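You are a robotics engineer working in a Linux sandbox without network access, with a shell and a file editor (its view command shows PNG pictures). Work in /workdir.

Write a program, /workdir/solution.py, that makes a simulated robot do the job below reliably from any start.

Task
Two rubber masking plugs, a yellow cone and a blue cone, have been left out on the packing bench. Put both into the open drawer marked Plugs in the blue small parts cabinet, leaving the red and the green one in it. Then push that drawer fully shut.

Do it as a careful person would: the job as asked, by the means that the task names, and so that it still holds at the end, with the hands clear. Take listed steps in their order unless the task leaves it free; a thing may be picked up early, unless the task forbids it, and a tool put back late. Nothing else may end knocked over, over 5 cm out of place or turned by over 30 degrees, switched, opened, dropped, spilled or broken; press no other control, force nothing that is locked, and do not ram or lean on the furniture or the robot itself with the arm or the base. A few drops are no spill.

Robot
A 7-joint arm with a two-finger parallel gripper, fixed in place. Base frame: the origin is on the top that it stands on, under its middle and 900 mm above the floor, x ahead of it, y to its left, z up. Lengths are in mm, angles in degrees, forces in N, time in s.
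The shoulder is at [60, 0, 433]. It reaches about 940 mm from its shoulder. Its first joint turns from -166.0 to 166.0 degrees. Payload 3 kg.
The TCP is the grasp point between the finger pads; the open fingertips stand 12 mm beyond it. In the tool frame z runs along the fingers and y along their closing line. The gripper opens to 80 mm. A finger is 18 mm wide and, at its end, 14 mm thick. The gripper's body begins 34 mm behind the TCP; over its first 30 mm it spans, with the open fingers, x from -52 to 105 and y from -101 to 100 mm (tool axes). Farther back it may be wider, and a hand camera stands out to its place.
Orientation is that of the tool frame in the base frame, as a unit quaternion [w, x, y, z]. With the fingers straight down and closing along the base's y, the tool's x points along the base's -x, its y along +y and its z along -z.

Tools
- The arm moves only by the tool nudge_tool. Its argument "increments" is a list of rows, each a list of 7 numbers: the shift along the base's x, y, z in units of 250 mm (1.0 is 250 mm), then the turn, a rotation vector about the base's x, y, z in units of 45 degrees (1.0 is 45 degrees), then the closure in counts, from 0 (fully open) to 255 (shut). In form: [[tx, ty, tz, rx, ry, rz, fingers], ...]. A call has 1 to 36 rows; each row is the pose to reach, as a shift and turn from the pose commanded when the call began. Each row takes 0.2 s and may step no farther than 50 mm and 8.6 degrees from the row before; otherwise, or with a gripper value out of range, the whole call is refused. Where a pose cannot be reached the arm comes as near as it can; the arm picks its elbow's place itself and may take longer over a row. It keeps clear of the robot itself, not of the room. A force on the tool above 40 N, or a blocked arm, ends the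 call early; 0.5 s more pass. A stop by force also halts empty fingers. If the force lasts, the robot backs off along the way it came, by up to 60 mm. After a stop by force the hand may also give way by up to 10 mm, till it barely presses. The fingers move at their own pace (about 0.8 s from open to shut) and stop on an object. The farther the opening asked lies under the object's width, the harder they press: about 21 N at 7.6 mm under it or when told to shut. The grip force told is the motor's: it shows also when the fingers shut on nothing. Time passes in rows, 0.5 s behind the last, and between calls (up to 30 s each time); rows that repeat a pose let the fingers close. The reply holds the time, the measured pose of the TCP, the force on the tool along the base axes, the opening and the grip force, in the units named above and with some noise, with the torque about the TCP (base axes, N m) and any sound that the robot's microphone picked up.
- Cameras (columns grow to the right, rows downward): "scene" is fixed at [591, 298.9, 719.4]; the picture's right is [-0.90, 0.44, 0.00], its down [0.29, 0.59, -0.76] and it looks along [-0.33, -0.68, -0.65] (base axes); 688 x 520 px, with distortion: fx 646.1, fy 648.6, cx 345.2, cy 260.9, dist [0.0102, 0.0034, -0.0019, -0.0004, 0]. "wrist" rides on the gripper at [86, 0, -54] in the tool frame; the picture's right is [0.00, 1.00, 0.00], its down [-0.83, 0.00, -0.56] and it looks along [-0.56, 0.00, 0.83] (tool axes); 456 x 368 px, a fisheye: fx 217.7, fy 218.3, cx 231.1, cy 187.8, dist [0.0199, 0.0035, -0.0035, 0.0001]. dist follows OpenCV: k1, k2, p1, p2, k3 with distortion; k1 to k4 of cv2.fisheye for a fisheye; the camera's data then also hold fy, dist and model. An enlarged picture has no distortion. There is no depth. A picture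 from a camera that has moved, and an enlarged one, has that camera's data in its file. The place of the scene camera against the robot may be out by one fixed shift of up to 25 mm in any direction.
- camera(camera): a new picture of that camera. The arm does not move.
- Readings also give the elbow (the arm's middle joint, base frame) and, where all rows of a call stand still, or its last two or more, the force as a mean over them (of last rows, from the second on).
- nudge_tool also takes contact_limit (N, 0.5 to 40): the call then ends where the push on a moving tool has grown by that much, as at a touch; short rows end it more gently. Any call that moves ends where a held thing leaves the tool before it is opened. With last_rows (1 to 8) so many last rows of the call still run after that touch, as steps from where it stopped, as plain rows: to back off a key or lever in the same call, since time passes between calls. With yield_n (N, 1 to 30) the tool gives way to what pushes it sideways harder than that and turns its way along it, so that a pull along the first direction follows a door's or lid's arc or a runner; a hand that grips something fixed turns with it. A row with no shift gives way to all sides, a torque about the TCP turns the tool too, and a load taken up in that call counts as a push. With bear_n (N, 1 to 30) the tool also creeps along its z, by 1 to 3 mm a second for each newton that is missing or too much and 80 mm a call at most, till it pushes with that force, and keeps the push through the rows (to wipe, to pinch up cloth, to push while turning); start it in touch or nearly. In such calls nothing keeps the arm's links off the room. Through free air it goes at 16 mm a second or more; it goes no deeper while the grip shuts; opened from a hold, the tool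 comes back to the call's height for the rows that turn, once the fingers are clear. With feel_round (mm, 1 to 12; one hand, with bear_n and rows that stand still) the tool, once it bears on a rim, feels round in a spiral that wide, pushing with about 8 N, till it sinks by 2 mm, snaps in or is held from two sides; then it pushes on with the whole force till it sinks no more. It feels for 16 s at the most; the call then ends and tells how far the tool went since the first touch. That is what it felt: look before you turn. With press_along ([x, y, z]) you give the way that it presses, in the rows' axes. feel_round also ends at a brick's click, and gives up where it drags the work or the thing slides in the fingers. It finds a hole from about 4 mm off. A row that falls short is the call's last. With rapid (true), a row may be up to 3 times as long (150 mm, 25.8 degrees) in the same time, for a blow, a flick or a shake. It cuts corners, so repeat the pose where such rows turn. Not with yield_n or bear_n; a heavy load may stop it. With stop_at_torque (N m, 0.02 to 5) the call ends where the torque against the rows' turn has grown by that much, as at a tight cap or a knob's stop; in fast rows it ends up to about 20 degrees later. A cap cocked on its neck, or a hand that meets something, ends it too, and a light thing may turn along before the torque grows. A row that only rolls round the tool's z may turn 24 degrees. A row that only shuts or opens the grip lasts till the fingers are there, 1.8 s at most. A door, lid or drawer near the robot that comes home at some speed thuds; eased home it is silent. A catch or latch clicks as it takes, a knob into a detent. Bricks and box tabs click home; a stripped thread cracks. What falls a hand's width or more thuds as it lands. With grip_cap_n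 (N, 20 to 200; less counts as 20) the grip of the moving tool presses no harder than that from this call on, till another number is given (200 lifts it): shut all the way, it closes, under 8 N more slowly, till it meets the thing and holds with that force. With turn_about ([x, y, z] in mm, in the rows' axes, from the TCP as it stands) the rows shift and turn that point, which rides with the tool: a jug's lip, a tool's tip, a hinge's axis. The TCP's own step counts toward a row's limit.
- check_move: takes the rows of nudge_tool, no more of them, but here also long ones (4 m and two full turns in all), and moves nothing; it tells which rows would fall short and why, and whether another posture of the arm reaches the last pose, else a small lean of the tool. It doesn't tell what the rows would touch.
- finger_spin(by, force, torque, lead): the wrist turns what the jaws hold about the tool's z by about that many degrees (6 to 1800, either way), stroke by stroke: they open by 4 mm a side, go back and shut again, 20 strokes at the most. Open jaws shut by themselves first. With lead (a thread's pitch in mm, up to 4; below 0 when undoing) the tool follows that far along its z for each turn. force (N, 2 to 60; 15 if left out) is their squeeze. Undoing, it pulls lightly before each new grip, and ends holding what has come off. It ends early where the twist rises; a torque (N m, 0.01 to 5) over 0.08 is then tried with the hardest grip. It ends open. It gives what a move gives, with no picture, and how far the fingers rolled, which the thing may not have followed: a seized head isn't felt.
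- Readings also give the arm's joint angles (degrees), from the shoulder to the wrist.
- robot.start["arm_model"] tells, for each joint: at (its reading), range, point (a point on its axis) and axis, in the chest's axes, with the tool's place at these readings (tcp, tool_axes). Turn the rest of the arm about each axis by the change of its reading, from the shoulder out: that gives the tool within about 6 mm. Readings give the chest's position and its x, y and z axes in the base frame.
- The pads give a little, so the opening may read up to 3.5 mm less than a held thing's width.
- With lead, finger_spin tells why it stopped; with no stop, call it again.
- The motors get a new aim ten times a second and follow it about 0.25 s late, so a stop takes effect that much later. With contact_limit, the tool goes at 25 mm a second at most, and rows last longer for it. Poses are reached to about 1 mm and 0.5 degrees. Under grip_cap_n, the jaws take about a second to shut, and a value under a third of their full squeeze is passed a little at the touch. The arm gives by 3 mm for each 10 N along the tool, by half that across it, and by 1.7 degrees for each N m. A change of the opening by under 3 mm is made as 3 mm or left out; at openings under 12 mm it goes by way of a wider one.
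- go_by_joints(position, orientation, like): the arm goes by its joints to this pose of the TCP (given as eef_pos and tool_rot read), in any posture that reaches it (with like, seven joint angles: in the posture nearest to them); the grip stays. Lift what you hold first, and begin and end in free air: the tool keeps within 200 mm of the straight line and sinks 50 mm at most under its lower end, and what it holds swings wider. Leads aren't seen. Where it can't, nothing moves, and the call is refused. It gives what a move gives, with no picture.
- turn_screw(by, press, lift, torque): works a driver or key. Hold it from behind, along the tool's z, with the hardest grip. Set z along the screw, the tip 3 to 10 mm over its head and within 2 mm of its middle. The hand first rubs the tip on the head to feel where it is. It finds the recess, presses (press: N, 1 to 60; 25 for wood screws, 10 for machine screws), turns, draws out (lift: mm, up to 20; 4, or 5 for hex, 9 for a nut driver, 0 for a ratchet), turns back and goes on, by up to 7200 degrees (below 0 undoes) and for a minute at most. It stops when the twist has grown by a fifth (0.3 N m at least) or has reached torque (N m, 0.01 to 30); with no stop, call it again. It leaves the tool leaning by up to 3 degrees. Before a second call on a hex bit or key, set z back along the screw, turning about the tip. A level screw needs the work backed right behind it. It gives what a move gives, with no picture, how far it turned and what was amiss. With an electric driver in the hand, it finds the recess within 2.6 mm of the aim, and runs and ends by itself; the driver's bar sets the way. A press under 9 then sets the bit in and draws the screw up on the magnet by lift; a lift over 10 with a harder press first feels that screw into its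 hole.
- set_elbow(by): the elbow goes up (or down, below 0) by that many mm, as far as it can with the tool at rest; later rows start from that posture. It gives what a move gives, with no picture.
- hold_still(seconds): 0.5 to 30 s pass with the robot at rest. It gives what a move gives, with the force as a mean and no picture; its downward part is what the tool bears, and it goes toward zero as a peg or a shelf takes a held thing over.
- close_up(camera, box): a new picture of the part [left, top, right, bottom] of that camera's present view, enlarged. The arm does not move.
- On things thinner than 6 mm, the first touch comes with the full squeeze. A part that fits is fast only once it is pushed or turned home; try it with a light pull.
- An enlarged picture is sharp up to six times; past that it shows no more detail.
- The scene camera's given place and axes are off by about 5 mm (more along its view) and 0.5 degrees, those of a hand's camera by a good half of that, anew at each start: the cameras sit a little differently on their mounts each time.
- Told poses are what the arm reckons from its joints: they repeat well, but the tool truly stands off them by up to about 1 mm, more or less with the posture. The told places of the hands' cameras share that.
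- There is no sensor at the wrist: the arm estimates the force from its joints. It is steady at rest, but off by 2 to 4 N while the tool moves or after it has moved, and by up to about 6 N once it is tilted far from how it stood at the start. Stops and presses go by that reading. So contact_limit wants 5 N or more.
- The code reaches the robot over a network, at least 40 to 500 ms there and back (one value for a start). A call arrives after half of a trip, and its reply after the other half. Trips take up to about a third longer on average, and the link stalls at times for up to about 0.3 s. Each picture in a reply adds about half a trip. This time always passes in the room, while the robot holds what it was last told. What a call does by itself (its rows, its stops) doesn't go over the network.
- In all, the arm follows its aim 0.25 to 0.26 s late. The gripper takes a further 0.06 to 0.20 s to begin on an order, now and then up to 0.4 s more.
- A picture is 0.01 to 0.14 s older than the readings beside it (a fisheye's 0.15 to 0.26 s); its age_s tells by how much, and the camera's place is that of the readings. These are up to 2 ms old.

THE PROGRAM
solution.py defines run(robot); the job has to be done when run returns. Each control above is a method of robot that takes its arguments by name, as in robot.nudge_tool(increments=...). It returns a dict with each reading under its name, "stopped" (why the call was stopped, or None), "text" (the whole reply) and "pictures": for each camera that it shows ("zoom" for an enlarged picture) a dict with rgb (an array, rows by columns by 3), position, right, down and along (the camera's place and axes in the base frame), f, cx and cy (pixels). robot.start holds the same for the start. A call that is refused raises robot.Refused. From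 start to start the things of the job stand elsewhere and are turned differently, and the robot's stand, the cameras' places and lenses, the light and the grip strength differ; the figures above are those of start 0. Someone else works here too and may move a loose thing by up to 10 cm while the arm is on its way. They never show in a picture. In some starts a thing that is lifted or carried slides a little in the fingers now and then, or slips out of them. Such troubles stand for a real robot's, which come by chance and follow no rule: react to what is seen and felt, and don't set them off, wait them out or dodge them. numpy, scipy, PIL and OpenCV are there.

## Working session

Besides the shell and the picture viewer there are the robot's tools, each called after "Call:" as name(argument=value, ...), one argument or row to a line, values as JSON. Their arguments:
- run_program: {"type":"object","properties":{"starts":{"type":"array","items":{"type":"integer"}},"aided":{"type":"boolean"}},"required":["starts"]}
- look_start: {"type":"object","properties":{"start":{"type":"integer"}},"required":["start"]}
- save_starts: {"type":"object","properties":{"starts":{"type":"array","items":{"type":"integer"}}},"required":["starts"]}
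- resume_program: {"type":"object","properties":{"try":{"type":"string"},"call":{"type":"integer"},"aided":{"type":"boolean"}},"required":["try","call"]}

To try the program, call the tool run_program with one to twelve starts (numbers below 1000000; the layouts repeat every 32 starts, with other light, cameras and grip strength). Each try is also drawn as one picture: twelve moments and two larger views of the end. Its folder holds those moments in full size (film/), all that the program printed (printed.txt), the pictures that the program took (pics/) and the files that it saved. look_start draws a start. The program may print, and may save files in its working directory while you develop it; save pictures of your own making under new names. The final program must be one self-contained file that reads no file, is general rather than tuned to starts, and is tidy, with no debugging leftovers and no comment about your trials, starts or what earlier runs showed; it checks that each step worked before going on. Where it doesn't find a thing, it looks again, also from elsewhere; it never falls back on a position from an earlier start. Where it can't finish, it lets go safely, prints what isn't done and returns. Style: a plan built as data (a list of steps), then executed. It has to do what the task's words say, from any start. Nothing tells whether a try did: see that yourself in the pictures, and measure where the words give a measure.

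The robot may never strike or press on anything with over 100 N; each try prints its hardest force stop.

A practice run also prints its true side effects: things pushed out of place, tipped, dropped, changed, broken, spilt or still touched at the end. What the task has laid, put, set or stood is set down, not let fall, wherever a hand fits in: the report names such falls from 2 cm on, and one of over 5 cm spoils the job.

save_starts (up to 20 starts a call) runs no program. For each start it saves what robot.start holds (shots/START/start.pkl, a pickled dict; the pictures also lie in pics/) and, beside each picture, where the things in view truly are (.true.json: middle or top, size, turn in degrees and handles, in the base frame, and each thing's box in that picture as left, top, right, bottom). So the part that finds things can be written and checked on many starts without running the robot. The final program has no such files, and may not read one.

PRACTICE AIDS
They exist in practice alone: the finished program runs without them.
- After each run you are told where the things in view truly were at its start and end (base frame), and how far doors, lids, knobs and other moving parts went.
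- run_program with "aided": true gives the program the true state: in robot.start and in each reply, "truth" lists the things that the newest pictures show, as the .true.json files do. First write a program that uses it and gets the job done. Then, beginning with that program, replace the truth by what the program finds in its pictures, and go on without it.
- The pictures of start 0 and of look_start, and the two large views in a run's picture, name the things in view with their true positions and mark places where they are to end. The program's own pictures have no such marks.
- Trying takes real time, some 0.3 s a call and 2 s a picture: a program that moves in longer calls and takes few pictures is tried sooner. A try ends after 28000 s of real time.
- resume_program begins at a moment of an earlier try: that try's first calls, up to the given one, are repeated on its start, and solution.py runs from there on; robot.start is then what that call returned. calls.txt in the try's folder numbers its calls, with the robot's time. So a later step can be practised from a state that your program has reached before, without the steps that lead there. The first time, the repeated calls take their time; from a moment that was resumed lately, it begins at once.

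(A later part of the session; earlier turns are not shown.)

```bash
cd /workdir && cat src/90_job.py; cat build.sh lg.sh t_all.py dev/trace.py
```

```text
# ---------------------------------------------------------------- the job

# Places to look from: u, v and z of the TCP, the camera's side as a turn from u, and the pitch.
OVERVIEW, FRONT, INSIDE = (-50, 250, 410, 90, 5), (-20, 200, 190, 90, 0), (0, 160, 170, 270, -19)
SURVEY = [FRONT, (-130, 210, 230, 180, 0), INSIDE, (-90, 210, 230, 0, 10)]
SEARCH = [(-150, 150, 140, 0, 15), (-200, 230, 330, 90, -10), (-130, 260, 150, 45, 15), (-220, 170, 300, 270, -20),
          (90, 220, 230, 135, 0), (60, 240, 240, 20, 0)]
LOOSE, KEPT = ('blue', 'yellow'), ('red', 'green')
OPEN, EASED = 130.0, 66.0
PUSH, ATTEMPTS = 30.0, 14


class Job:
    """The steps of the job, and what has been seen so far."""

    def __init__(self, robot):
        self.robot, self.arm = robot, Arm(robot)
        self.cabinet, self.mount, self.clutter = None, np.zeros(6), ()
        self.plugs, self.sightings, self.stale = {}, {}, False

    def room(self, without=(), **changes):
        plugs = tuple(plug for colour, plug in self.plugs.items() if colour not in without)
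        return replace(Room(self.cabinet, self.clutter, plugs), **changes)

    @property
    def open(self):
        return self.cabinet.slide > OPEN - 5

    def stowed(self, colour):
        return colour in self.plugs and self.cabinet.holds(self.plugs[colour].centre)

    def contents(self):
        return [colour for colour in self.plugs if self.stowed(colour)]

    # Looking

    def snapshot(self):
        picture = self.robot.camera(camera='wrist')['pictures']['wrist']
        return View.of(picture, (self.arm.p, self.arm.R, self.arm.width))

    def go_to(self, station, room):
        """Take the hand to a place to look from, or as near to it as there is room."""
        change = grid([0, -50, 50, 120], [0, 40, 80], [0, 50, 100], [0, -20, 20, -40, 40], [0, -15, 15])
        x, cabinet = change + station, room.cabinet
        ranked = rank_poses(room, cabinet.to_base(x[:, :3]), tool_axes(cabinet.yaw + x[:, 3], x[:, 4]),
                            np.abs(change) @ [0.05, 0.05, 0.05, 0.15, 0.1], 35, self.arm.q)
        way = find_way(room, self.arm.q, ranked, ROOMY)
        if not way:
            raise Setback('there is no way to a place to look from')
        self.arm.travel(way.route)

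    def view_from(self, station):
        self.go_to(station, self.room())
        self.arm.grip(WIDE)
        return self.snapshot()

    def notice(self, view):
        """Bring the places of the plugs up to date with a new view."""
        view, room = view.remounted(self.mount), self.room()
        tints = view.tints(room)
        for colour, test in COLOURS.items():
            seen, known = sight_plugs(view, room, test(*tints)), self.plugs.get(colour)
            same = [s for s in seen if known and s.agrees(known.centre)]
            if known and not same and not view.shows(known.rims(), room).all():
                continue
            if not seen:
                self.forget(colour)
                continue
            newest = (same or seen)[0]
            earlier = self.sightings.get(colour, []) if same else []
            self.sightings[colour] = [newest] + earlier[:3]
            self.plugs[colour] = fit_plug(self.sightings[colour], room)

    def forget(self, colour):
        self.plugs.pop(colour, None)
        self.sightings.pop(colour, None)

    def survey(self, views=()):
        """Look from all sides: fit the cabinet, box the clutter and find the plugs anew."""
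        views = [*views, *map(self.view_from, SURVEY)]
        cabinet, mount, share = fit_cabinet(views, self.cabinet, self.mount)
        if share < 0.35:
            raise Setback('the cabinet does not match the pictures')
        slide = measure_slide(views[-len(SURVEY)].remounted(mount), cabinet)
        if slide != cabinet.slide:
            cabinet, mount, _ = fit_cabinet(views, replace(cabinet, slide=slide), mount)
        self.cabinet, self.mount = cabinet, mount
        self.clutter = find_clutter([view.remounted(mount) for view in views], cabinet)
        self.plugs, self.sightings, self.stale = {}, {}, False
        for view in views:
            self.notice(view)

    def search(self, colour):
        if colour not in self.plugs:
            self.survey()
        for station in SEARCH:
            if colour not in self.plugs:
                self.notice(self.view_from(station))
        if colour not in self.plugs:
            raise Unfinished(f'the {colour} plug is nowhere to be seen')
        return self.plugs[colour]

    def confirm(self, colour, plug):
        """Look once more. Tells whether the plug is just where the plan has it."""
        self.notice(self.snapshot())
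        now = self.plugs.get(colour)
        if not now or np.linalg.norm((now.centre - plug.centre)[:2]) > 12:
            raise Setback(f'the {colour} plug is not where it was')
        return np.linalg.norm((now.centre - plug.centre)[:2]) < 3 and abs(now.axis @ plug.axis) > 0.9

    # Handling

    def approach(self, way, opening):
        self.arm.travel(way.route)
        self.arm.grip(opening)

    def reach(self, way, what, part=slice(None)):
        p, R = way.p[part], way.R[part]
        if not self.arm.enter(way.room, p, R) and np.linalg.norm(self.arm.p - p[-1]) > 4:
            raise Setback(f'the hand met something on its way to {what}')

    def pick(self, colour, way):
        """Take the plug and lift it. Gives it as it sits in the hand, or None if a closer look asks for a new plan."""
        arm, plug = self.arm, self.plugs[colour]
        near = max(1, int((np.linalg.norm(way.p - way.p[-1], axis=1) > 38).sum()))
        self.approach(way, NARROW)
        for part in (slice(near), slice(near, None)):
            if not self.confirm(colour, plug):
                return arm.leave()
            self.reach(way, f'the {colour} plug', part)
        if arm.p[2] > max(way.p[-1, 2] + 2, PLUG_HEIGHT):
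            raise Setback(f'the fingers do not get far enough down the {colour} plug')
        load = held_plug(self.plugs[colour], arm.p, arm.R)
        self.forget(colour)
        arm.close()
        arm.leave()
        self.check_hold(colour)
        return load

    def check_hold(self, colour):
        if not self.arm.holding:
            raise Setback(f'the {colour} plug is not between the fingers')

    def set_down(self, colour, way, slack):
        """Lower the plug by the planned way and let go, if it stops within slack of the end. Tells whether it did."""
        arm = self.arm
        arm.travel(way.route)
        self.check_hold(colour)
        arm.enter(way.room, way.p, way.R)
        self.check_hold(colour)
        down = np.linalg.norm(arm.p - way.p[-1]) < slack
        if down:
            load = way.room.load
            self.plugs[colour] = Plug(way.p[-1] + way.R[-1] @ load.centre, way.R[-1] @ load.axis)
            arm.grip(arm.width + 6)
        arm.leave()
        return down

    def put_down(self, colour, load, pitch):
        """Set the held plug in the drawer if grasp and drawer allow it, else on a free part of the bench."""
        tried = []
        for slack in (8, 12, 17):
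            room = self.room(load=load, openings=(self.arm.width + 6,))
            direct = abs(pitch) <= SQUARE and self.open
            way = plan_stowing(room, self.arm.q, tried) if direct else plan_relay(room, OPEN, self.arm.q, pitch)
            if way and self.set_down(colour, way, slack):
                return direct
            tried += [way.p[-1]] if way else []
        raise Setback(f'the {colour} plug could not be set down')

    def slide_drawer(self, target):
        """Push or draw the drawer by its handle, then look how far it stands out."""
        arm, cabinet = self.arm, self.cabinet
        way, end = plan_slide(self.room(self.contents(), openings=(0.0,)), arm.q, target)
        if not way:
            raise Setback("there is no way to the drawer's handle")
        self.approach(way, 0.0)
        self.reach(way, "the drawer's handle")
        out = cabinet.axes[:, 1]
        first = arm.p
        goal = first + out * (end - cabinet.local(first)[1])
        if target:
            arm.move(goal + out * np.sign(target - cabinet.slide), step=5, contact_limit=PUSH)
        else:
            arm.move(goal + 6 * out, step=5, contact_limit=PUSH)
            arm.move(goal - 14 * out, step=1.5, contact_limit=float(np.clip(PUSH - arm.force @ out, 8, PUSH)))
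        moved = cabinet.local(arm.p)[1] - end + target - cabinet.slide
        self.shift_drawer(np.clip(cabinet.slide + moved, 0, DRAWER_TRAVEL))
        if abs(arm.R[2, 2]) > 0.8:
            arm.move(arm.p - out * np.sign(moved) * 4)
            arm.trail = [(p + out * (cabinet.local(arm.p)[1] - cabinet.local(first)[1]), R) for p, R in arm.trail]
        else:
            arm.move(first)
        arm.leave()
        self.shift_drawer(measure_slide(self.view_from(FRONT).remounted(self.mount), self.cabinet))

    def shift_drawer(self, slide):
        """Note that the drawer, with all that lies in it, now stands out by slide."""
        shift = self.cabinet.axes[:, 1] * (slide - self.cabinet.slide)
        for colour in self.contents():
            self.plugs[colour] = replace(self.plugs[colour], centre=self.plugs[colour].centre + shift)
            self.sightings.pop(colour, None)
        self.cabinet = replace(self.cabinet, slide=slide)

    def let_go(self):
        """Get the hand empty and out of any tight place; a held plug is first lowered to the bench."""
        arm = self.arm
        arm.leave()
        if arm.holding:
            way = plan_relay(self.room(load=Plug(np.array([0, 0, 8.0]), -UP), openings=(NARROW,)), OPEN, arm.q, 0)
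            if way:
                arm.travel(way.route)
                arm.enter(way.room, way.p, way.R)
            arm.grip(NARROW)
            arm.leave()

    # The steps

    def find_cabinet(self):
        arm = self.arm
        arm.move(np.r_[arm.p[:2], 480], step=40)
        guess, _ = spot_cabinet(View.of(self.robot.camera(camera='scene')['pictures']['scene']))
        for swing in (0, 40, -40, 80, -80):
            turned = Frame(0, 0, swing).to_base([guess.x, guess.y, 0])
            self.go_to(OVERVIEW, Room(Cabinet(*turned[:2], guess.yaw + swing, guess.slide)))
            view = self.snapshot()
            self.cabinet, strength = spot_cabinet(view)
            if strength > 95:
                self.survey([view])
                return True
        raise Setback('the cabinet with its open drawer is not in view')

    def choose_grasp(self, colour):
        """Plan the grasp with the drawer open or, where that is much roomier, with the drawer eased in."""
        def plan(slide):
            room = self.room([colour], cabinet=replace(self.cabinet, slide=slide))
            return plan_grasp(room, self.plugs[colour], self.arm.q)

        slide = self.cabinet.slide
        way = plan(slide if self.open else OPEN)
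        if not way or way.gap < (5 if self.open else 9):
            eased = plan(slide if slide < EASED + 10 else EASED)
            if eased and (not way or eased.gap > way.gap + 4):
                return eased
        if not way:
            raise Setback(f'the hand has no room to take the {colour} plug')
        return way

    def stow(self, colour):
        """Fetch the plug and put it down, till a look shows it in the drawer."""
        self.search(colour)
        if self.stowed(colour):
            return True
        way = self.choose_grasp(colour)
        if way.room.cabinet != self.cabinet:
            self.slide_drawer(way.room.cabinet.slide)
            self.stale = True
        elif load := self.pick(colour, way):
            if self.put_down(colour, load, np.degrees(np.arcsin(-way.R[-1, 2, 0]))):
                self.forget(colour)
                self.notice(self.view_from(INSIDE))
        return False

    def make_room(self, colour):
        """Push the plug toward the drawer's wall, so that the fingers fit in beside it with the next one."""
        arm, plug = self.arm, self.search(colour)
        u, v, _ = self.cabinet.local(plug.centre)
        if abs(u) > 24 or v < STRIP_BACK - 12:
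            return True
        way, end = plan_sweep(self.room(openings=(0.0,)), arm.q, plug)
        if not way:
            raise Setback('there is no way into the drawer')
        self.approach(way, 0.0)
        self.reach(way, f'the side of the {colour} plug')
        arm.move(end, step=5, contact_limit=TOUCH)
        arm.move(way.p[-1], step=10)
        arm.leave()
        self.forget(colour)
        self.notice(self.view_from(INSIDE))
        return False

    def check_drawer(self):
        """Make sure that all four plugs are seen in the drawer."""
        self.notice(self.view_from(INSIDE))
        for colour in LOOSE:
            if not self.stowed(colour):
                self.stow(colour)
                return False
        return True

    def shut(self):
        self.slide_drawer(0)
        return self.cabinet.slide < 2


PLAN = [
    ('find the cabinet and the plugs', Job.find_cabinet, ()),
    ('put the blue plug into the drawer', Job.stow, ('blue',)),
    ('make room beside it', Job.make_room, ('blue',)),
    ('put the yellow plug into the drawer', Job.stow, ('yellow',)),
    ('see that the plugs are in the drawer', Job.check_drawer, ()),
    ('push the drawer shut', Job.shut, ()),
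]


def carry_out(job, step, args):
    """Repeat a step till it reports that its aim is reached. After a setback, look at everything anew."""
    trouble = 'it did not get there'
    for _ in range(ATTEMPTS):
        try:
            if job.stale:
                job.let_go()
                if job.cabinet:
                    job.survey()
            if step(job, *args):
                return
        except (Setback, job.robot.Refused) as setback:
            trouble, job.stale = setback, True
            print(f'  setback: {setback}')
    raise Unfinished(trouble)


def run(robot):
    job = Job(robot)
    for done, (name, step, args) in enumerate(PLAN):
        try:
            carry_out(job, step, args)
            print(f'done: {name}')
        except Unfinished as reason:
            print(f"not done ({reason}): {'; '.join(name for name, _, _ in PLAN[done:])}")
            with suppress(Setback, Unfinished, robot.Refused):
                job.let_go()
            return
#!/bin/bash
cd /workdir; cat src/*.py > sol.py
[ "$1" = dev ] && cat sol.py dev/trace.py > solution.py
[ "$1" = final ] && cp sol.py solution.py
true
#!/bin/bash
# compact log
sed -E 's/ \[[- 0-9]+\] (stopped[^;]{0,45})?.*$/ \1/; s/ q \[.*\] / /; s/ +/ /g; s/\[ /[/g' /workdir/runs/$1/log.txt | sed -n "${2:-1},${3:-400}p" | cut -c1-150
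from lib import *
import sol as S,time,sys
from dataclasses import replace
np.set_printoptions(precision=0)
def world(s,grow=0):
    cab=truth_cab(load(s)[1],S);T=[]
    for k in (s,s+32):
        T+=load(k)[1]+json.load(open(f'shots/{k}/pics/000_wrist.true.json'))['things']
    cl=[S.Block(*cab.to_base([22,306,0])[:2],cab.yaw+45,95,60,45),S.Block(*cab.to_base([297,263,0])[:2],cab.yaw,240,180,100)]
    b=[t for t in T if t['name']=='sample box']
    if b: cl.append(S.Block(*b[0]['centre'][:2],b[0]['yaw'],77+grow,112+grow,45))
    pl=[S.Plug(np.array(t['centre']),S.UP) for t in load(s)[1] if t['name']=='masking cone' and t['centre'][2]<20]
    return cab,tuple(cl),pl
def desc(w,cab):
    if w is None: return 'NONE'
    R=w.R[-1];e=Rot.from_matrix(cab.axes.T@R@np.diag([1,-1,-1])).as_euler('ZYX',degrees=True)
    return f'gap {w.gap:.1f} m {w.merit:.0f} {cab.local(w.p[-1])} ypr {e} n {len(w.route)}/{len(w.p)}'
if __name__=='__main__':
  for s in map(int,sys.argv[1:]):
    cab,cl,pl=world(s)
    red=S.Plug(cab.to_base([3,69.5,34]),S.UP)
    q=S.postures(cab.to_base([[0,210,230]]),S.tool_axes([cab.yaw+180.]),(0,))[0][0]
    inside=[red]
    for k in (1,0):
        t0=time.time()
        room=S.Room(cab,cl,tuple(inside+pl[:k]))
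        w=S.plan_grasp(room,pl[k],q);print(s,'yb'[k],desc(w,cab),'%.0fs'%(time.time()-t0),end=' ')
        if not w: print();continue
        load_=S.held_plug(pl[k],w.p[-1],w.R[-1]);q=w.route[-1];pitch=np.degrees(np.arcsin(-w.R[-1][2,0]))
        room=replace(room,load=load_,openings=(23.,))
        if abs(pitch)>S.SQUARE:
            w=S.plan_relay(room,130,q,pitch);print('\n    relay',desc(w,cab),end=' ')
            if not w: print();continue
            q=w.route[-1];room=replace(room,load=S.Plug(np.array([0,0,8.]),-S.UP))
        w=S.plan_stowing(room,q,[]);print('| stow',f'{w.gap:.1f} {cab.local(w.p[-1])} {len(w.route)}/{len(w.p)}' if w else None,'%.0fs'%(time.time()-t0))
        if w: inside.append(S.Plug(w.p[-1]*[1,1,0]+34*S.UP,S.UP));q=w.route[-1]
    t0=time.time()
    w,v=S.plan_slide(S.Room(cab,cl,(),(0.,)),q,0);print('    shut',desc(w,cab),v and round(v),'%.0fs'%(time.time()-t0))


import pickle as _pk, time as _time, traceback as _tb
np.set_printoptions(precision=1,suppress=True,linewidth=200)
_LOG=open('log.txt','w');_SHOTS=[];_J=[]
def _log(*a): print(*a,file=_LOG,flush=True)
def _desc(w):
    if not w: return 'NONE'
    cab=w.room.cabinet;e=Rotation.from_matrix(cab.axes.T@w.R[-1]@np.diag([1,-1,-1])).as_euler('ZYX',degrees=True)
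    return f'gap {w.gap:.1f} m {w.merit:.0f} {cab.local(w.p[-1])} ypr {e.round()} s {cab.slide:.0f} n {len(w.route)}/{len(w.p)} q {w.route[-1].round()}'
def _wrap(name):
    f=globals()[name]
    def g(*a,**k):
        t=_time.time();r=f(*a,**k);_log(name,_desc(r[0] if isinstance(r,tuple) else r),'%.0fs'%(_time.time()-t));return r
    globals()[name]=g
for _n in ('plan_grasp','plan_stowing','plan_relay','plan_slide','plan_sweep'): _wrap(_n)
def _wrap2(name,fmt):
    f=globals()[name]
    def g(*a,**k):
        r=f(*a,**k);_log(name,fmt(r));return r
    globals()[name]=g
_wrap2('spot_cabinet',lambda r:(np.array([r[0].x,r[0].y,r[0].yaw,r[0].slide]),round(r[1])))
_wrap2('fit_cabinet',lambda r:(np.array([r[0].x,r[0].y,r[0].yaw,r[0].slide]),r[1],round(r[2],2)))
_wrap2('measure_slide',lambda r:r)
_wrap2('find_clutter',lambda r:[np.array([b.x,b.y,b.yaw,b.length,b.width,b.top]).round().astype(int).tolist() for b in r])
_snap,_notice,_init,_run=Job.snapshot,Job.notice,Job.__init__,run
def _s(self):
    v=_snap(self);_SHOTS.append(dict(pic=v.picture,hand=v.hand,t=self.arm.reading['t']));return v
def _n2(self,view):
    _notice(self,view)
    _log('  see',' '.join(f'{c[0]}{self.cabinet.local(p.centre)}{"" if p.axis[2]>.7 else p.axis}x{len(self.sightings.get(c,[]))}' for c,p in self.plugs.items()))
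def _i(self,robot): _init(self,robot);_J.append(self)
Job.snapshot,Job.notice,Job.__init__=_s,_n2,_i
class _Spy:
    def __init__(s,r): s.r=r;s.start=r.start;s.Refused=r.Refused;s.n=0
    def __getattr__(s,n):
        f=getattr(s.r,n)
        def g(**k):
            s.n+=1
            try: r=f(**k)
            except s.r.Refused as e: _log(s.n,n,'REFUSED',e);raise
            if n=='check_move': _log('  check',r['text'][:110])
            elif 'eef_pos' in r:
                j=_J[0];p=np.array(r['eef_pos']);p=j.cabinet.local(p) if j.cabinet else p
                snd=r['text'][r['text'].lower().find('sound'):][:60] if 'sound' in r['text'].lower() else ''
                if n=='nudge_tool' or r['stopped']: _log(f' {s.n}',n[:5],p,'w',r['grip_width'],'F',r['force'],np.round(r['joint angles']).astype(int),(r['stopped'] or '')[:90],snd,r['text'][r['text'].find('out of reach')-20:][:130] if 'out of reach' in r['text'] else '')
            return r
        return g
_print=print
def print(*a,**k):
    _print(*a,**k)
    if 'file' not in k: _log(*a)
def run(robot):
    t=_time.time()
    try: _run(_Spy(robot))
    finally:
        j=_J[0];_pk.dump(dict(shots=_SHOTS,cab=j.cabinet and (j.cabinet.x,j.cabinet.y,j.cabinet.yaw),mount=j.mount),open('shots.pkl','wb'));_log('real %.0fs'%(_time.time()-t))
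```

```bash
cd /workdir && cat src/50_view.py src/60_cabinet.py src/70_things.py; cat t_st.py t_opt.py; ls runs | tail -30; nproc
```

```text
# ---------------------------------------------------------------- pictures

def behind_box(eye, points, low, high):
    """Whether the box hides each point from the eye."""
    span = points - eye + 1e-9
    a, b = (np.array(low) - eye) / span, (np.array(high) - eye) / span
    enter, leave = np.minimum(a, b).max(-1), np.maximum(a, b).min(-1)
    return (enter < leave) & (leave > 0) & (enter < 1 - 5 / np.linalg.norm(span, axis=-1))


def sample(image, pixels):
    return map_coordinates(image, np.moveaxis(pixels[..., ::-1], -1, 0), order=1)


@dataclass(frozen=True)
class View:
    """A picture with its camera's place and, for the hand's camera, the tool's pose and the opening."""
    picture: dict
    eye: np.ndarray
    axes: np.ndarray
    hand: tuple = None

    @classmethod
    def of(cls, picture, hand=None):
        axes = Rotation.from_matrix([picture['right'], picture['down'], picture['along']]).as_matrix()
        return cls(picture, np.array(picture['position'], float), axes, hand)

    def remounted(self, mount):
        """The view with its camera shifted and turned along its own axes."""
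        turn = Rotation.from_rotvec(mount[3:], degrees=True).as_matrix()
        return replace(self, eye=self.eye + mount[:3] @ self.axes, axes=turn @ self.axes)

    @property
    def lens(self):
        p = self.picture
        return np.array([p['f'], p.get('fy', p['f'])]), np.array([p['cx'], p['cy']]), p.get('model') == 'fisheye'

    def stretch(self, radius):
        k = self.picture.get('dist', (0, 0))
        return 1 + k[0] * radius ** 2 + k[1] * radius ** 4 + (k[2] * radius ** 6 if self.lens[2] else 0)

    def project(self, points):
        focal, middle, fisheye = self.lens
        c = (points - self.eye) @ self.axes.T
        side = np.hypot(c[..., 0], c[..., 1]) + 1e-9
        angle = np.arctan2(side, c[..., 2])
        radius = np.minimum(angle, 1.5) if fisheye else np.tan(np.minimum(angle, 1.2))
        return c[..., :2] * (radius * self.stretch(radius) / side)[..., None] * focal + middle

    def rays(self, pixels):
        focal, middle, fisheye = self.lens
        flat = (pixels - middle) / focal
        radius = seen = np.linalg.norm(flat, axis=-1, keepdims=True) + 1e-9
        for _ in range(4):
            radius = seen / self.stretch(radius)
        angle = radius if fisheye else np.arctan(radius)
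        return np.concatenate([flat / seen * np.sin(angle), np.cos(angle)], -1) @ self.axes

    def on_level(self, pixels, z):
        rays = self.rays(pixels)
        return self.eye + rays * (z - self.eye[2]) / np.minimum(rays[..., 2:], -1e-3)

    def shows(self, points, room):
        """Whether each point is in the picture and not hidden by the robot, the cabinet or the clutter."""
        pixels, (_, middle, fisheye) = self.project(points), self.lens
        size = np.array(self.picture['rgb'].shape[1::-1])
        seen = ((pixels > 2) & (pixels < size - 3)).all(-1)
        if fisheye:
            seen &= np.linalg.norm(pixels - middle, axis=-1) < 0.51 * size[0]
        body = [((-900, -900, PANEL_TOP), (900, 0, CABINET_TOP)), ((-900, -900, 0), (-WALL_OUT, 0, CABINET_TOP)),
                ((WALL_OUT, -900, 0), (900, 0, CABINET_TOP))]
        blinds = [(lambda x: x, [PLATE, ((-95, -75, 100), (130, 75, 480))]),
                  (room.cabinet.local, body + drawer_boxes(room.cabinet.slide))]
        blinds += [(block.local, [block.box]) for block in room.clutter]
        if self.hand:
            p, R, half = self.hand[0], self.hand[1], self.hand[2] / 2
            blinds.append((lambda x: (x - p) @ R, [((-26, -104, -120), (24, 104, -31)),
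                                                   ((-12, half - 3, -34), (12, half + 27, 14)),
                                                   ((-12, -half - 27, -34), (12, 3 - half, 14))]))
        for into, boxes in blinds:
            eye, ends = into(self.eye), into(points)
            for box in boxes:
                seen &= ~behind_box(eye, ends, *box)
        return seen

    def logs(self, blur):
        return np.log(cv2.GaussianBlur(self.picture['rgb'].astype(np.float32), (0, 0), blur) + 4)

    def tints(self, room):
        """Red and blue against green for each pixel, as logarithms, less those of the bench."""
        logs = self.logs(0.8)
        tints = logs[..., ::2] - logs[..., 1:2]
        bench = room.cabinet.to_base(grid(np.arange(-400, 150, 10), np.arange(50, 340, 10), [0]))
        x, y = self.project(bench[self.shows(bench, room)]).astype(int).T
        tints -= np.median(tints[y, x] if len(x) > 30 else tints.reshape(-1, 2), 0)
        return tints[..., 0], tints[..., 1]


# ---------------------------------------------------------------- finding the cabinet

GAP, RIM, STEP, BAR, OUTLINE = range(5)


def cabinet_lines():
    """Points on the cabinet's lines: place at slide 0, the axis along the line, its kind, whether it slides."""
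    lines = [((-560, 0, 10.8 + ROW * k), (400, 0, 10.8 + ROW * k), GAP, 0) for k in (1, 2, 3)]
    lines += [((COLUMN * k, 0, 100 if abs(k) < 1 else 20), (COLUMN * k, 0, 345), GAP, 0) for k in np.arange(-2.5, 2)]
    lines += [((-560, 0, z), (400, 0, z), OUTLINE, 0) for z in (6, CABINET_TOP - 3)]
    lines += [((-PANEL_HALF + 5, -2, PANEL_TOP), (PANEL_HALF - 5, -2, PANEL_TOP), RIM, 1),
              ((-PANEL_HALF + 5, 0, PANEL_FOOT), (PANEL_HALF - 5, 0, PANEL_FOOT), STEP, 1),
              ((-24, BAR_OUT, BAR_Z), (24, BAR_OUT, BAR_Z), BAR, 1)]
    for side in (-1, 1):
        wall = side * (WALL_IN + WALL_OUT) / 2
        lines += [((wall, -115, WALL_TOP), (wall, -12, WALL_TOP), RIM, 1),
                  ((side * PANEL_HALF, -2, PANEL_FOOT + 4), (side * PANEL_HALF, -2, PANEL_TOP - 4), STEP, 1),
                  ((side * BAR_HALF, 6, BAR_Z), (side * BAR_HALF, 22, BAR_Z), BAR, 1)]
    rows = []
    for a, b, kind, slides in lines:
        span = np.subtract(b, a)
        rows += [(*p, span.argmax(), kind, slides) for p in np.linspace(a, b, 2 + int(span.max() / (6 if slides else 14)))]
    rows = np.array(rows)
    return rows[:, :3], rows[:, 3].astype(int), rows[:, 4].astype(int), rows[:, 5] > 0


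LINE_POINTS, LINE_AXIS, LINE_KIND, LINE_SLIDES = cabinet_lines()


def edge_planes(view):
    """For each pixel: how sharp an edge it shows, its ray, and the normal of the plane through edge and eye."""
    logs = view.logs(0.9)
    gx, gy = cv2.Sobel(logs, -1, 1, 0) / 8, cv2.Sobel(logs, -1, 0, 1) / 8
    xx, xy, yy = (cv2.GaussianBlur((a * b).mean(2), (0, 0), 1.6) for a, b in ((gx, gx), (gx, gy), (gy, gy)))
    angle = np.arctan2(2 * xy, xx - yy) / 2
    sharp = np.sqrt(np.maximum(np.hypot(xx - yy, 2 * xy) - 0.4 * (xx + yy), 0))
    pixels = np.dstack(np.meshgrid(np.arange(logs.shape[1]), np.arange(logs.shape[0])))
    rays = view.rays(pixels)
    normals = unit(np.cross(rays, view.rays(pixels + np.dstack([-np.sin(angle), np.cos(angle)]))))
    return sharp / (sharp + 0.03), rays, normals


def fit_to_line(rays, normals, direction, slack):
    return np.exp(-(normals @ direction) ** 2 / np.maximum(1 - (rays @ direction) ** 2, 1e-3) / slack ** 2)


def spot_cabinet(view):
    """Search one picture for the cabinet by its lines. Gives the best match and its strength."""
    sharp, rays, normals = edge_planes(view)
    strong = (sharp > 0.45) & (fit_to_line(rays, normals, UP, 0.1) < 0.3)
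    yaws = np.arange(0, 180, 0.5)
    votes = fit_to_line(rays[strong][::3], normals[strong][::3], heading(yaws).T, 0.04).sum(0)
    peak = yaws[(votes + 0.5 * np.roll(votes, 180)).argmax()]
    lifts = [0] if view.hand else np.arange(-30, 31, 5)
    best = (-np.inf, None)
    for yaw in peak + np.arange(0, 360, 90):
        frame = Frame(0, 0, yaw)
        maps = [(sharp * fit_to_line(rays, normals, d, 0.2)).astype(np.float32) for d in frame.axes.T]
        maps = [cv2.GaussianBlur(m, (0, 0), 1.5) - cv2.GaussianBlur(m, (0, 0), 12) for m in maps]

        def match(points, axis, shifts):
            pixels = view.project(frame.to_base(points + shifts[:, None])).astype(np.float32)
            return sum(cv2.remap(maps[k], pixels[:, axis == k], None, cv2.INTER_LINEAR).sum(1) for k in set(axis))

        eye = frame.local(view.eye)
        depths = grid([frame.local(view.on_level(view.lens[1], 100))[0]], np.arange(-700, min(-80, eye[1] - 30), 4), lifts)
        if not len(depths):
            continue
        rows = (LINE_AXIS == 0) & ~LINE_SLIDES
        depths = depths[np.argsort(-match(LINE_POINTS[rows], LINE_AXIS[rows], depths))[:3 + 2 * len(lifts)]]
        shifts = (depths[:, None] + grid(np.arange(-500, 500, 5), [0], [0])).reshape(-1, 3)
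        fixed = match(LINE_POINTS[~LINE_SLIDES], LINE_AXIS[~LINE_SLIDES], shifts)
        for slide in np.arange(110, DRAWER_TRAVEL, 10):
            total = fixed + 1.5 * match(LINE_POINTS[LINE_SLIDES], LINE_AXIS[LINE_SLIDES], shifts + [0, slide, 0])
            if total.max() > best[0]:
                best = total.max(), Cabinet(*frame.to_base(shifts[total.argmax()])[:2], yaw, slide)
    return best[1], best[0]


def line_points(cabinet):
    return cabinet.to_base(LINE_POINTS + np.outer(LINE_SLIDES, [0, cabinet.slide, 0]))


def line_responses(view, cabinet, offsets):
    """How much the picture looks like each point's line at offsets across it; and the pixels and directions."""
    points, grey = line_points(cabinet), view.logs(0.7).mean(2)
    at = view.project(points)
    along = unit(view.project(points + cabinet.axes.T[LINE_AXIS]) - at)
    across = along[:, ::-1] * [1, -1]
    scale = (view.lens[0][0] / np.linalg.norm(points - view.eye, axis=1))[:, None]

    def profile(aside):
        pixels = at[:, None] + across[:, None] * (offsets + aside)[..., None]
        return sum(sample(grey, pixels + k * along[:, None]) for k in (-1.5, 0, 1.5)) / 3

    def step(aside):
        return np.abs(profile(aside + 1) - profile(aside - 1))

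    middle, left, right = (profile(k * (2.5 * scale + 1.2)) for k in (0, -1, 1))
    kinds = [np.minimum(left, right) - middle, middle - np.maximum(left, right), step(0 * scale),
             np.sqrt(step(BAR_RADIUS * scale) * step(-BAR_RADIUS * scale)), 0 * middle]
    return np.choose(LINE_KIND[:, None], kinds) * view.shows(points, Room(cabinet))[:, None], at, across


def fit_cabinet(views, cabinet, mount):
    """Fit the cabinet and the mount of the hand's camera to the lines in the views. Also gives the share matched."""
    x = np.r_[cabinet.x, cabinet.y, cabinet.yaw, cabinet.slide, mount]
    prior, doubt = np.r_[x[:4], np.zeros(6)], np.array([30, 30, 5, 30, 1.5, 1.5, 1.5, 0.15, 0.15, 0.15])
    for reach in (6, 4, 2.5, 2):
        offsets, marks = np.arange(-reach, reach + 0.1, 0.25), []
        for view in views:
            response, at, across = line_responses(view.remounted(x[4:]), Cabinet(*x[:4]), offsets)
            peak = response.argmax(1)
            good = (response.max(1) > 0.08) & (peak > 0) & (peak < len(offsets) - 1)
            marks.append((view, good, (at + across * offsets[peak, None])[good], across[good]))

        def misfit(x):
            points = line_points(Cabinet(*x[:4]))
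            return np.concatenate([((view.remounted(x[4:]).project(points[good]) - seen) * across).sum(1)
                                   for view, good, seen, across in marks] + [(x - prior) / doubt * 0.4])

        fit = least_squares(misfit, x, loss='soft_l1', f_scale=0.4)
        x = fit.x
    cabinet = Cabinet(*x[:4])
    expected = sum((view.shows(line_points(cabinet), Room(cabinet)) & (LINE_KIND != OUTLINE)).sum() for view in views)
    return cabinet, x[4:], (np.abs(fit.fun[:-10]) < 0.8).sum() / max(expected, 100)


def measure_slide(view, cabinet):
    """How far the drawer stands out: as is known, unless the lines of its panel and handle clearly show otherwise."""
    front = LINE_SLIDES & (LINE_POINTS[:, 1] > -5)
    upright = LINE_AXIS == 2
    groups = [LINE_KIND == RIM, (LINE_KIND == STEP) & upright, (LINE_KIND == STEP) & ~upright, LINE_KIND == BAR]

    def match(slide):
        response = line_responses(view, replace(cabinet, slide=slide), np.array([-0.5, 0, 0.5]))[0].max(1)
        total = sum(np.clip(response[front & group] / 0.15, 0, 1).mean() for group in groups)
        return total + 0.3 * (abs(slide - cabinet.slide) < 13)

    seen = max(np.arange(0.0, DRAWER_TRAVEL + 1, 2), key=match)
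    return seen if abs(seen - cabinet.slide) >= 13 else cabinet.slide


# ---------------------------------------------------------------- finding plugs and clutter

COLOURS = {
    'yellow': lambda red, blue: (blue < -0.65) & (red > -0.3) & (red < -0.35 * blue),
    'blue': lambda red, blue: (blue - red > 0.6) & (blue > 0.25),
    'red': lambda red, blue: (red > 0.5) & (blue > -0.45 * red),
    'green': lambda red, blue: (red < -0.45) & (blue < 0.15),
}
BENCH_LOW, BENCH_HIGH = np.array([-560, 5]), np.array([200, 385])
COMPASS = heading(np.arange(0, 360, 22.5))[:, :2]


@dataclass(frozen=True)
class Sighting:
    """A blob of a plug's colour: its pixels, and the plug's middle if it rests on the bench or in the drawer."""
    view: View
    pixels: np.ndarray
    place: np.ndarray
    floor: float

    def agrees(self, p):
        ray = unit(self.place - self.view.eye)
        return np.linalg.norm(np.cross(p - self.view.eye, ray)) < 11


def blobs(mask, least):
    count, labels, stats, _ = cv2.connectedComponentsWithStats(mask.astype(np.uint8))
    return [np.argwhere(labels == k)[:, ::-1] for k in range(1, count) if stats[k, cv2.CC_STAT_AREA] >= least]


def sight_plugs(view, room, mask):
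    """The blobs of the mask that can be a plug by their place and size, the likeliest first."""
    found = []
    for pixels in blobs(mask, 12):
        for floor in (DRAWER_FLOOR, 0.0):
            place = view.on_level(pixels.mean(0), floor + PLUG_HEIGHT / 2)
            local = room.cabinet.local(place)[:2]
            on_bench = (BENCH_LOW < local).all() and (local < BENCH_HIGH).all() and not room.cabinet.holds(place)
            if not (room.cabinet.holds(place) if floor else on_bench):
                continue
            rims = Plug(place, UP).rims()
            outline = cv2.convexHull(view.project(rims).astype(np.float32))
            size = len(pixels) / max(cv2.contourArea(outline), 1)
            if 0.2 < size < 1.8 and view.shows(np.vstack([rims, place]), room).mean() > 0.2:
                found.append((abs(np.log(size)), Sighting(view, pixels, place, floor)))
                break
    return [sighting for _, sighting in sorted(found, key=lambda f: f[0])]


def outline_misfit(points, view, pixels):
    """How far the outline of the points overshoots the pixels, in each direction of the picture."""
    return (view.project(points) @ COMPASS.T).max(0) - (pixels @ COMPASS.T).max(0) - 0.5


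def outline_shown(points, view, room):
    """The directions in which nothing cuts the outline of the points."""
    outer = points[(view.project(points) @ COMPASS.T).argmax(0)]
    return view.shows(outer + 3 * unit(outer - points.mean(0)) * [1, 1, 0], room)


def fit_plug(sightings, room):
    """Fit a standing, an upturned and a lying cone to the sightings, and take the one that fits best."""
    first, fits = sightings[0], []
    slope = (PLUG_FOOT - PLUG_TIP) / PLUG_HEIGHT

    def standing(x):
        return Plug(np.r_[x[:2], first.floor + PLUG_HEIGHT / 2], UP)

    def upturned(x):
        return replace(standing(x), axis=-UP)

    def lying(x):
        return Plug(np.r_[x[:2], first.floor + (PLUG_FOOT + PLUG_TIP) / 2], unit(heading(x[3]) - slope * UP))

    for shape, turn, doubt in [(standing, 0, 1), (upturned, 0, 2)] + [(lying, turn, 1.7) for turn in range(0, 360, 90)]:
        x = np.r_[first.place[:2], 0, turn]
        for _ in range(2):
            shown = [outline_shown(shape(x).rims(), s.view, room) for s in sightings]

            def misfit(x):
                rims = shape(x).rims()
                return np.concatenate([(outline_misfit(rims, s.view, s.pixels) - x[2])[use]
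                                       for s, use in zip(sightings, shown)]
                                      + [[x[2] - 0.3, (x[3] - turn) / 500], (x[:2] - first.place[:2]) / 15])

            fit = least_squares(misfit, x, loss='cauchy', f_scale=0.8, x_scale=[1, 1, 0.5, 10], max_nfev=25)
            x = fit.x
        fits.append((doubt * (fit.cost / len(fit.fun) + 0.04), shape(x)))
    return min(fits, key=lambda f: f[0])[1]


def brown_mask(view, room):
    """Where the view shows card and packing paper, with tape and highlights filled in."""
    red, blue = view.tints(room)
    plugs = np.uint8(COLOURS['yellow'](red, blue) | COLOURS['red'](red, blue))
    brown = (cv2.GaussianBlur(red - blue, (0, 0), 0.8) > 0.17) & (red > 0.04) & (cv2.dilate(plugs, np.ones((7, 7))) == 0)
    mask = np.zeros(brown.shape, np.uint8)
    for pixels in blobs(cv2.morphologyEx(np.uint8(brown), cv2.MORPH_OPEN, np.ones((3, 3))), 60):
        cv2.fillConvexPoly(mask, cv2.convexHull(pixels.astype(np.int32)), 1)
    return mask


def find_clutter(views, cabinet):
    """Carve the space over the bench by the brown patches in the views, and box what is left."""
    room, cell = Room(cabinet), 3.0
    masks = [brown_mask(view, room) for view in views]
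    us, vs = np.arange(-480, 460, cell), np.arange(10, 420, cell)
    floor = cabinet.to_base(grid(us, vs, [0]))
    height, left = np.zeros(len(floor)), np.arange(len(floor))
    for z in np.arange(8, 130, 3):
        points, votes, carved = floor[left] + z * UP, 0, False
        for view, mask in zip(views, masks):
            shown, brown = view.shows(points, room), sample(mask, view.project(points)) > 0
            votes, carved = votes + (shown & brown), carved | (shown & ~brown)
        left = left[~carved & (votes > 0)]
        height[left] = z
    height, blocks = height.reshape(len(us), len(vs)), []
    for cells in blobs(cv2.morphologyEx(np.uint8(height > 15), cv2.MORPH_OPEN, np.ones((5, 5))), 150):
        tops = np.sort(height[cells[:, 1], cells[:, 0]])[::-1]
        top = tops[(tops * np.arange(len(tops)) ** 1.5).argmax()]
        cells = cells[height[cells[:, 1], cells[:, 0]] >= top]
        corners = cabinet.to_base(np.c_[us[cells[:, 1]], vs[cells[:, 0]], 0 * cells[:, 0]])[:, :2]
        (x, y), (length, width), yaw = cv2.minAreaRect(np.float32(corners))
        blocks.append(Block(x, y, yaw, length - cell, width - cell, max(top, 0.4 * max(length, width))))
    return tuple(blocks)
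import re,numpy as np,sol as S,glob
np.set_printoptions(precision=0,suppress=True,linewidth=200)
B=np.vstack([S.HAND_BALLS,S.finger_balls(36)])
for r in ('017_start3','019_start3','022_start35'):
    for l in open(f'runs/{r}/log.txt'):
        m=re.match(r' (\d+) nudge \[(.*?)\] w (\S+) F \[.*?\] \[(.*?)\](.*)',l)
        if not m: continue
        loc=np.array(m.group(2).split(),float);q=np.array(m.group(4).split(),float)
        if loc[0]>-270 or loc[2]<50: continue
        F=S.link_frames(q)[0];p,R=S.tool_pose(q);P=p[0]+B[:,:3]@R[0].T
        col=np.linalg.norm(P-np.clip(P,*S.COLUMN_AXIS),axis=-1)-97-B[:,3];k=col.argmin()
        pts=np.concatenate([F[k_-1,None,:3,3]+np.array(b)[:,:3]@F[k_-1,:3,:3].T for k_,b in S.LINK_BALLS.items()]);rad=np.concatenate([np.array(b)[:,3] for b in S.LINK_BALLS.values()])
        c2=(np.linalg.norm(pts-np.clip(pts,*S.COLUMN_AXIS),axis=-1)-97-rad)[12:]
        print(r,m.group(1),loc,q,'col %.1f'%col[k],B[k,:3],'L1',(P[k]-F[0,:3,3])@F[0,:3,:3],'wrist %.0f'%c2.min(),'plate %.1f'%(S.box_distance(P,*S.PLATE)-B[:,3]).min(),m.group(5).strip()[:40])
from t_all import *
np.set_printoptions(precision=1)
def parts(room,q):
    frames=S.link_frames(q);radii=np.concatenate([np.array(b)[:,3] for b in S.LINK_BALLS.values()])
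    pts=np.concatenate([frames[:,k-1,None,:3,3]+np.array(b)[:,:3]@frames[:,k-1,:3,:3].mT for k,b in S.LINK_BALLS.items()],1)
    o=(np.minimum(room.distance(pts),pts[...,2])-radii)[0];w,wr=pts[:,12:],radii[12:]
    st=(S.stand_distance(w)-wr)[0];ap=(np.linalg.norm(w[:,3:,None]-pts[:,None,:4],axis=-1)-wr[3:,None]-radii[:4])[0]
    p,R=S.tool_pose(q);B=np.vstack([S.HAND_BALLS,S.finger_balls(*room.openings)]);P=p[0]+B[:,:3]@R[0].T
    h1=room.distance(P)-B[:,3];h2=S.stand_distance(P)-B[:,3]
    return f'arm out {o.min():.1f}#{o.argmin()} stand {st.min():.1f}#{st.argmin()+12} own {ap.min():.1f} | hand room {h1.min():.1f}@{B[h1.argmin(),:3].round()} stand {h2.min():.1f}@{B[h2.argmin(),:3].round()}'
def opt(s,k,opening,back,seed,iters=14):
    cab,cl,pl=world(s);plug=pl[k];rng=np.random.default_rng(seed)
    room=S.Room(cab,cl,(),tuple(np.arange(opening,19,-14))+(19.,))
    lo=np.array([0,-80,-45,back,-7]);hi=-lo;hi[0]=360;hi[3]=17
    x=rng.uniform(lo,hi,(25000,5))
    p,R,_=S.grasp_poses(plug,x);h=room.hand_clearance(p,R);i=np.argsort(-h)[:2500];x=x[i]
    q,pose=S.postures(p[i],R[i],(-80,-60,-40,-20,0,20,40,60,80));x=x[pose];g=np.minimum(h[i][pose],room.arm_clearance(q))
    for it in range(iters):
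        keep=[]
        for j in np.argsort(-g):
            if sum(np.abs(q[j]-q[m]).max()<25 for m in keep)<4: keep.append(j)
            if len(keep)>=32: break
        x,q,g=x[keep],q[keep],g[keep];sp=0.8**it
        x2=np.clip(x.repeat(30,0)+rng.normal(size=(30*len(x),5))*sp*[6,5,5,2,1.5],lo-[99,0,0,0,0],hi+[99,0,0,0,0]);q2=q.repeat(30,0);q2[:,2]+=rng.normal(size=len(q2))*sp*10
        p,R,_=S.grasp_poses(plug,x2);q2,ok=S.solve_joints(q2,p,R,8,True)
        g2=np.where(ok,np.minimum(room.hand_clearance(p,R),room.arm_clearance(q2)),-99)
        x,q,g=np.vstack([x,x2]),np.vstack([q,q2]),np.r_[g,g2]
    shown=[]
    for j in np.argsort(-g):
        if len(shown)<3 and all(np.abs((x[j]-x[m])[:3]).max()>15 for m in shown):
            shown.append(j);y=x[j].copy();y[0]=(y[0]-cab.yaw)%360
            print(s,opening,f'g {g[j]:.1f}',y,q[j].round(),'\n      ',parts(room,q[j][None]))
if __name__=='__main__':
    for s in map(int,sys.argv[2:]):
        for o in (32.,): opt(s,0,o,float(sys.argv[1]),0)
013_start2
013_start4
013_start7
014_start19
014_start27
014_start29
014_start3
015_start19
016_start19
017_start19
017_start3
017_start31
017_start6
018_start3
019_start10
019_start11
019_start12
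019_start13
019_start3
019_start8
019_start9
020_start3
021_start3
022_start14
022_start15
022_start16
022_start17
022_start18
022_start20
022_start35
2
```

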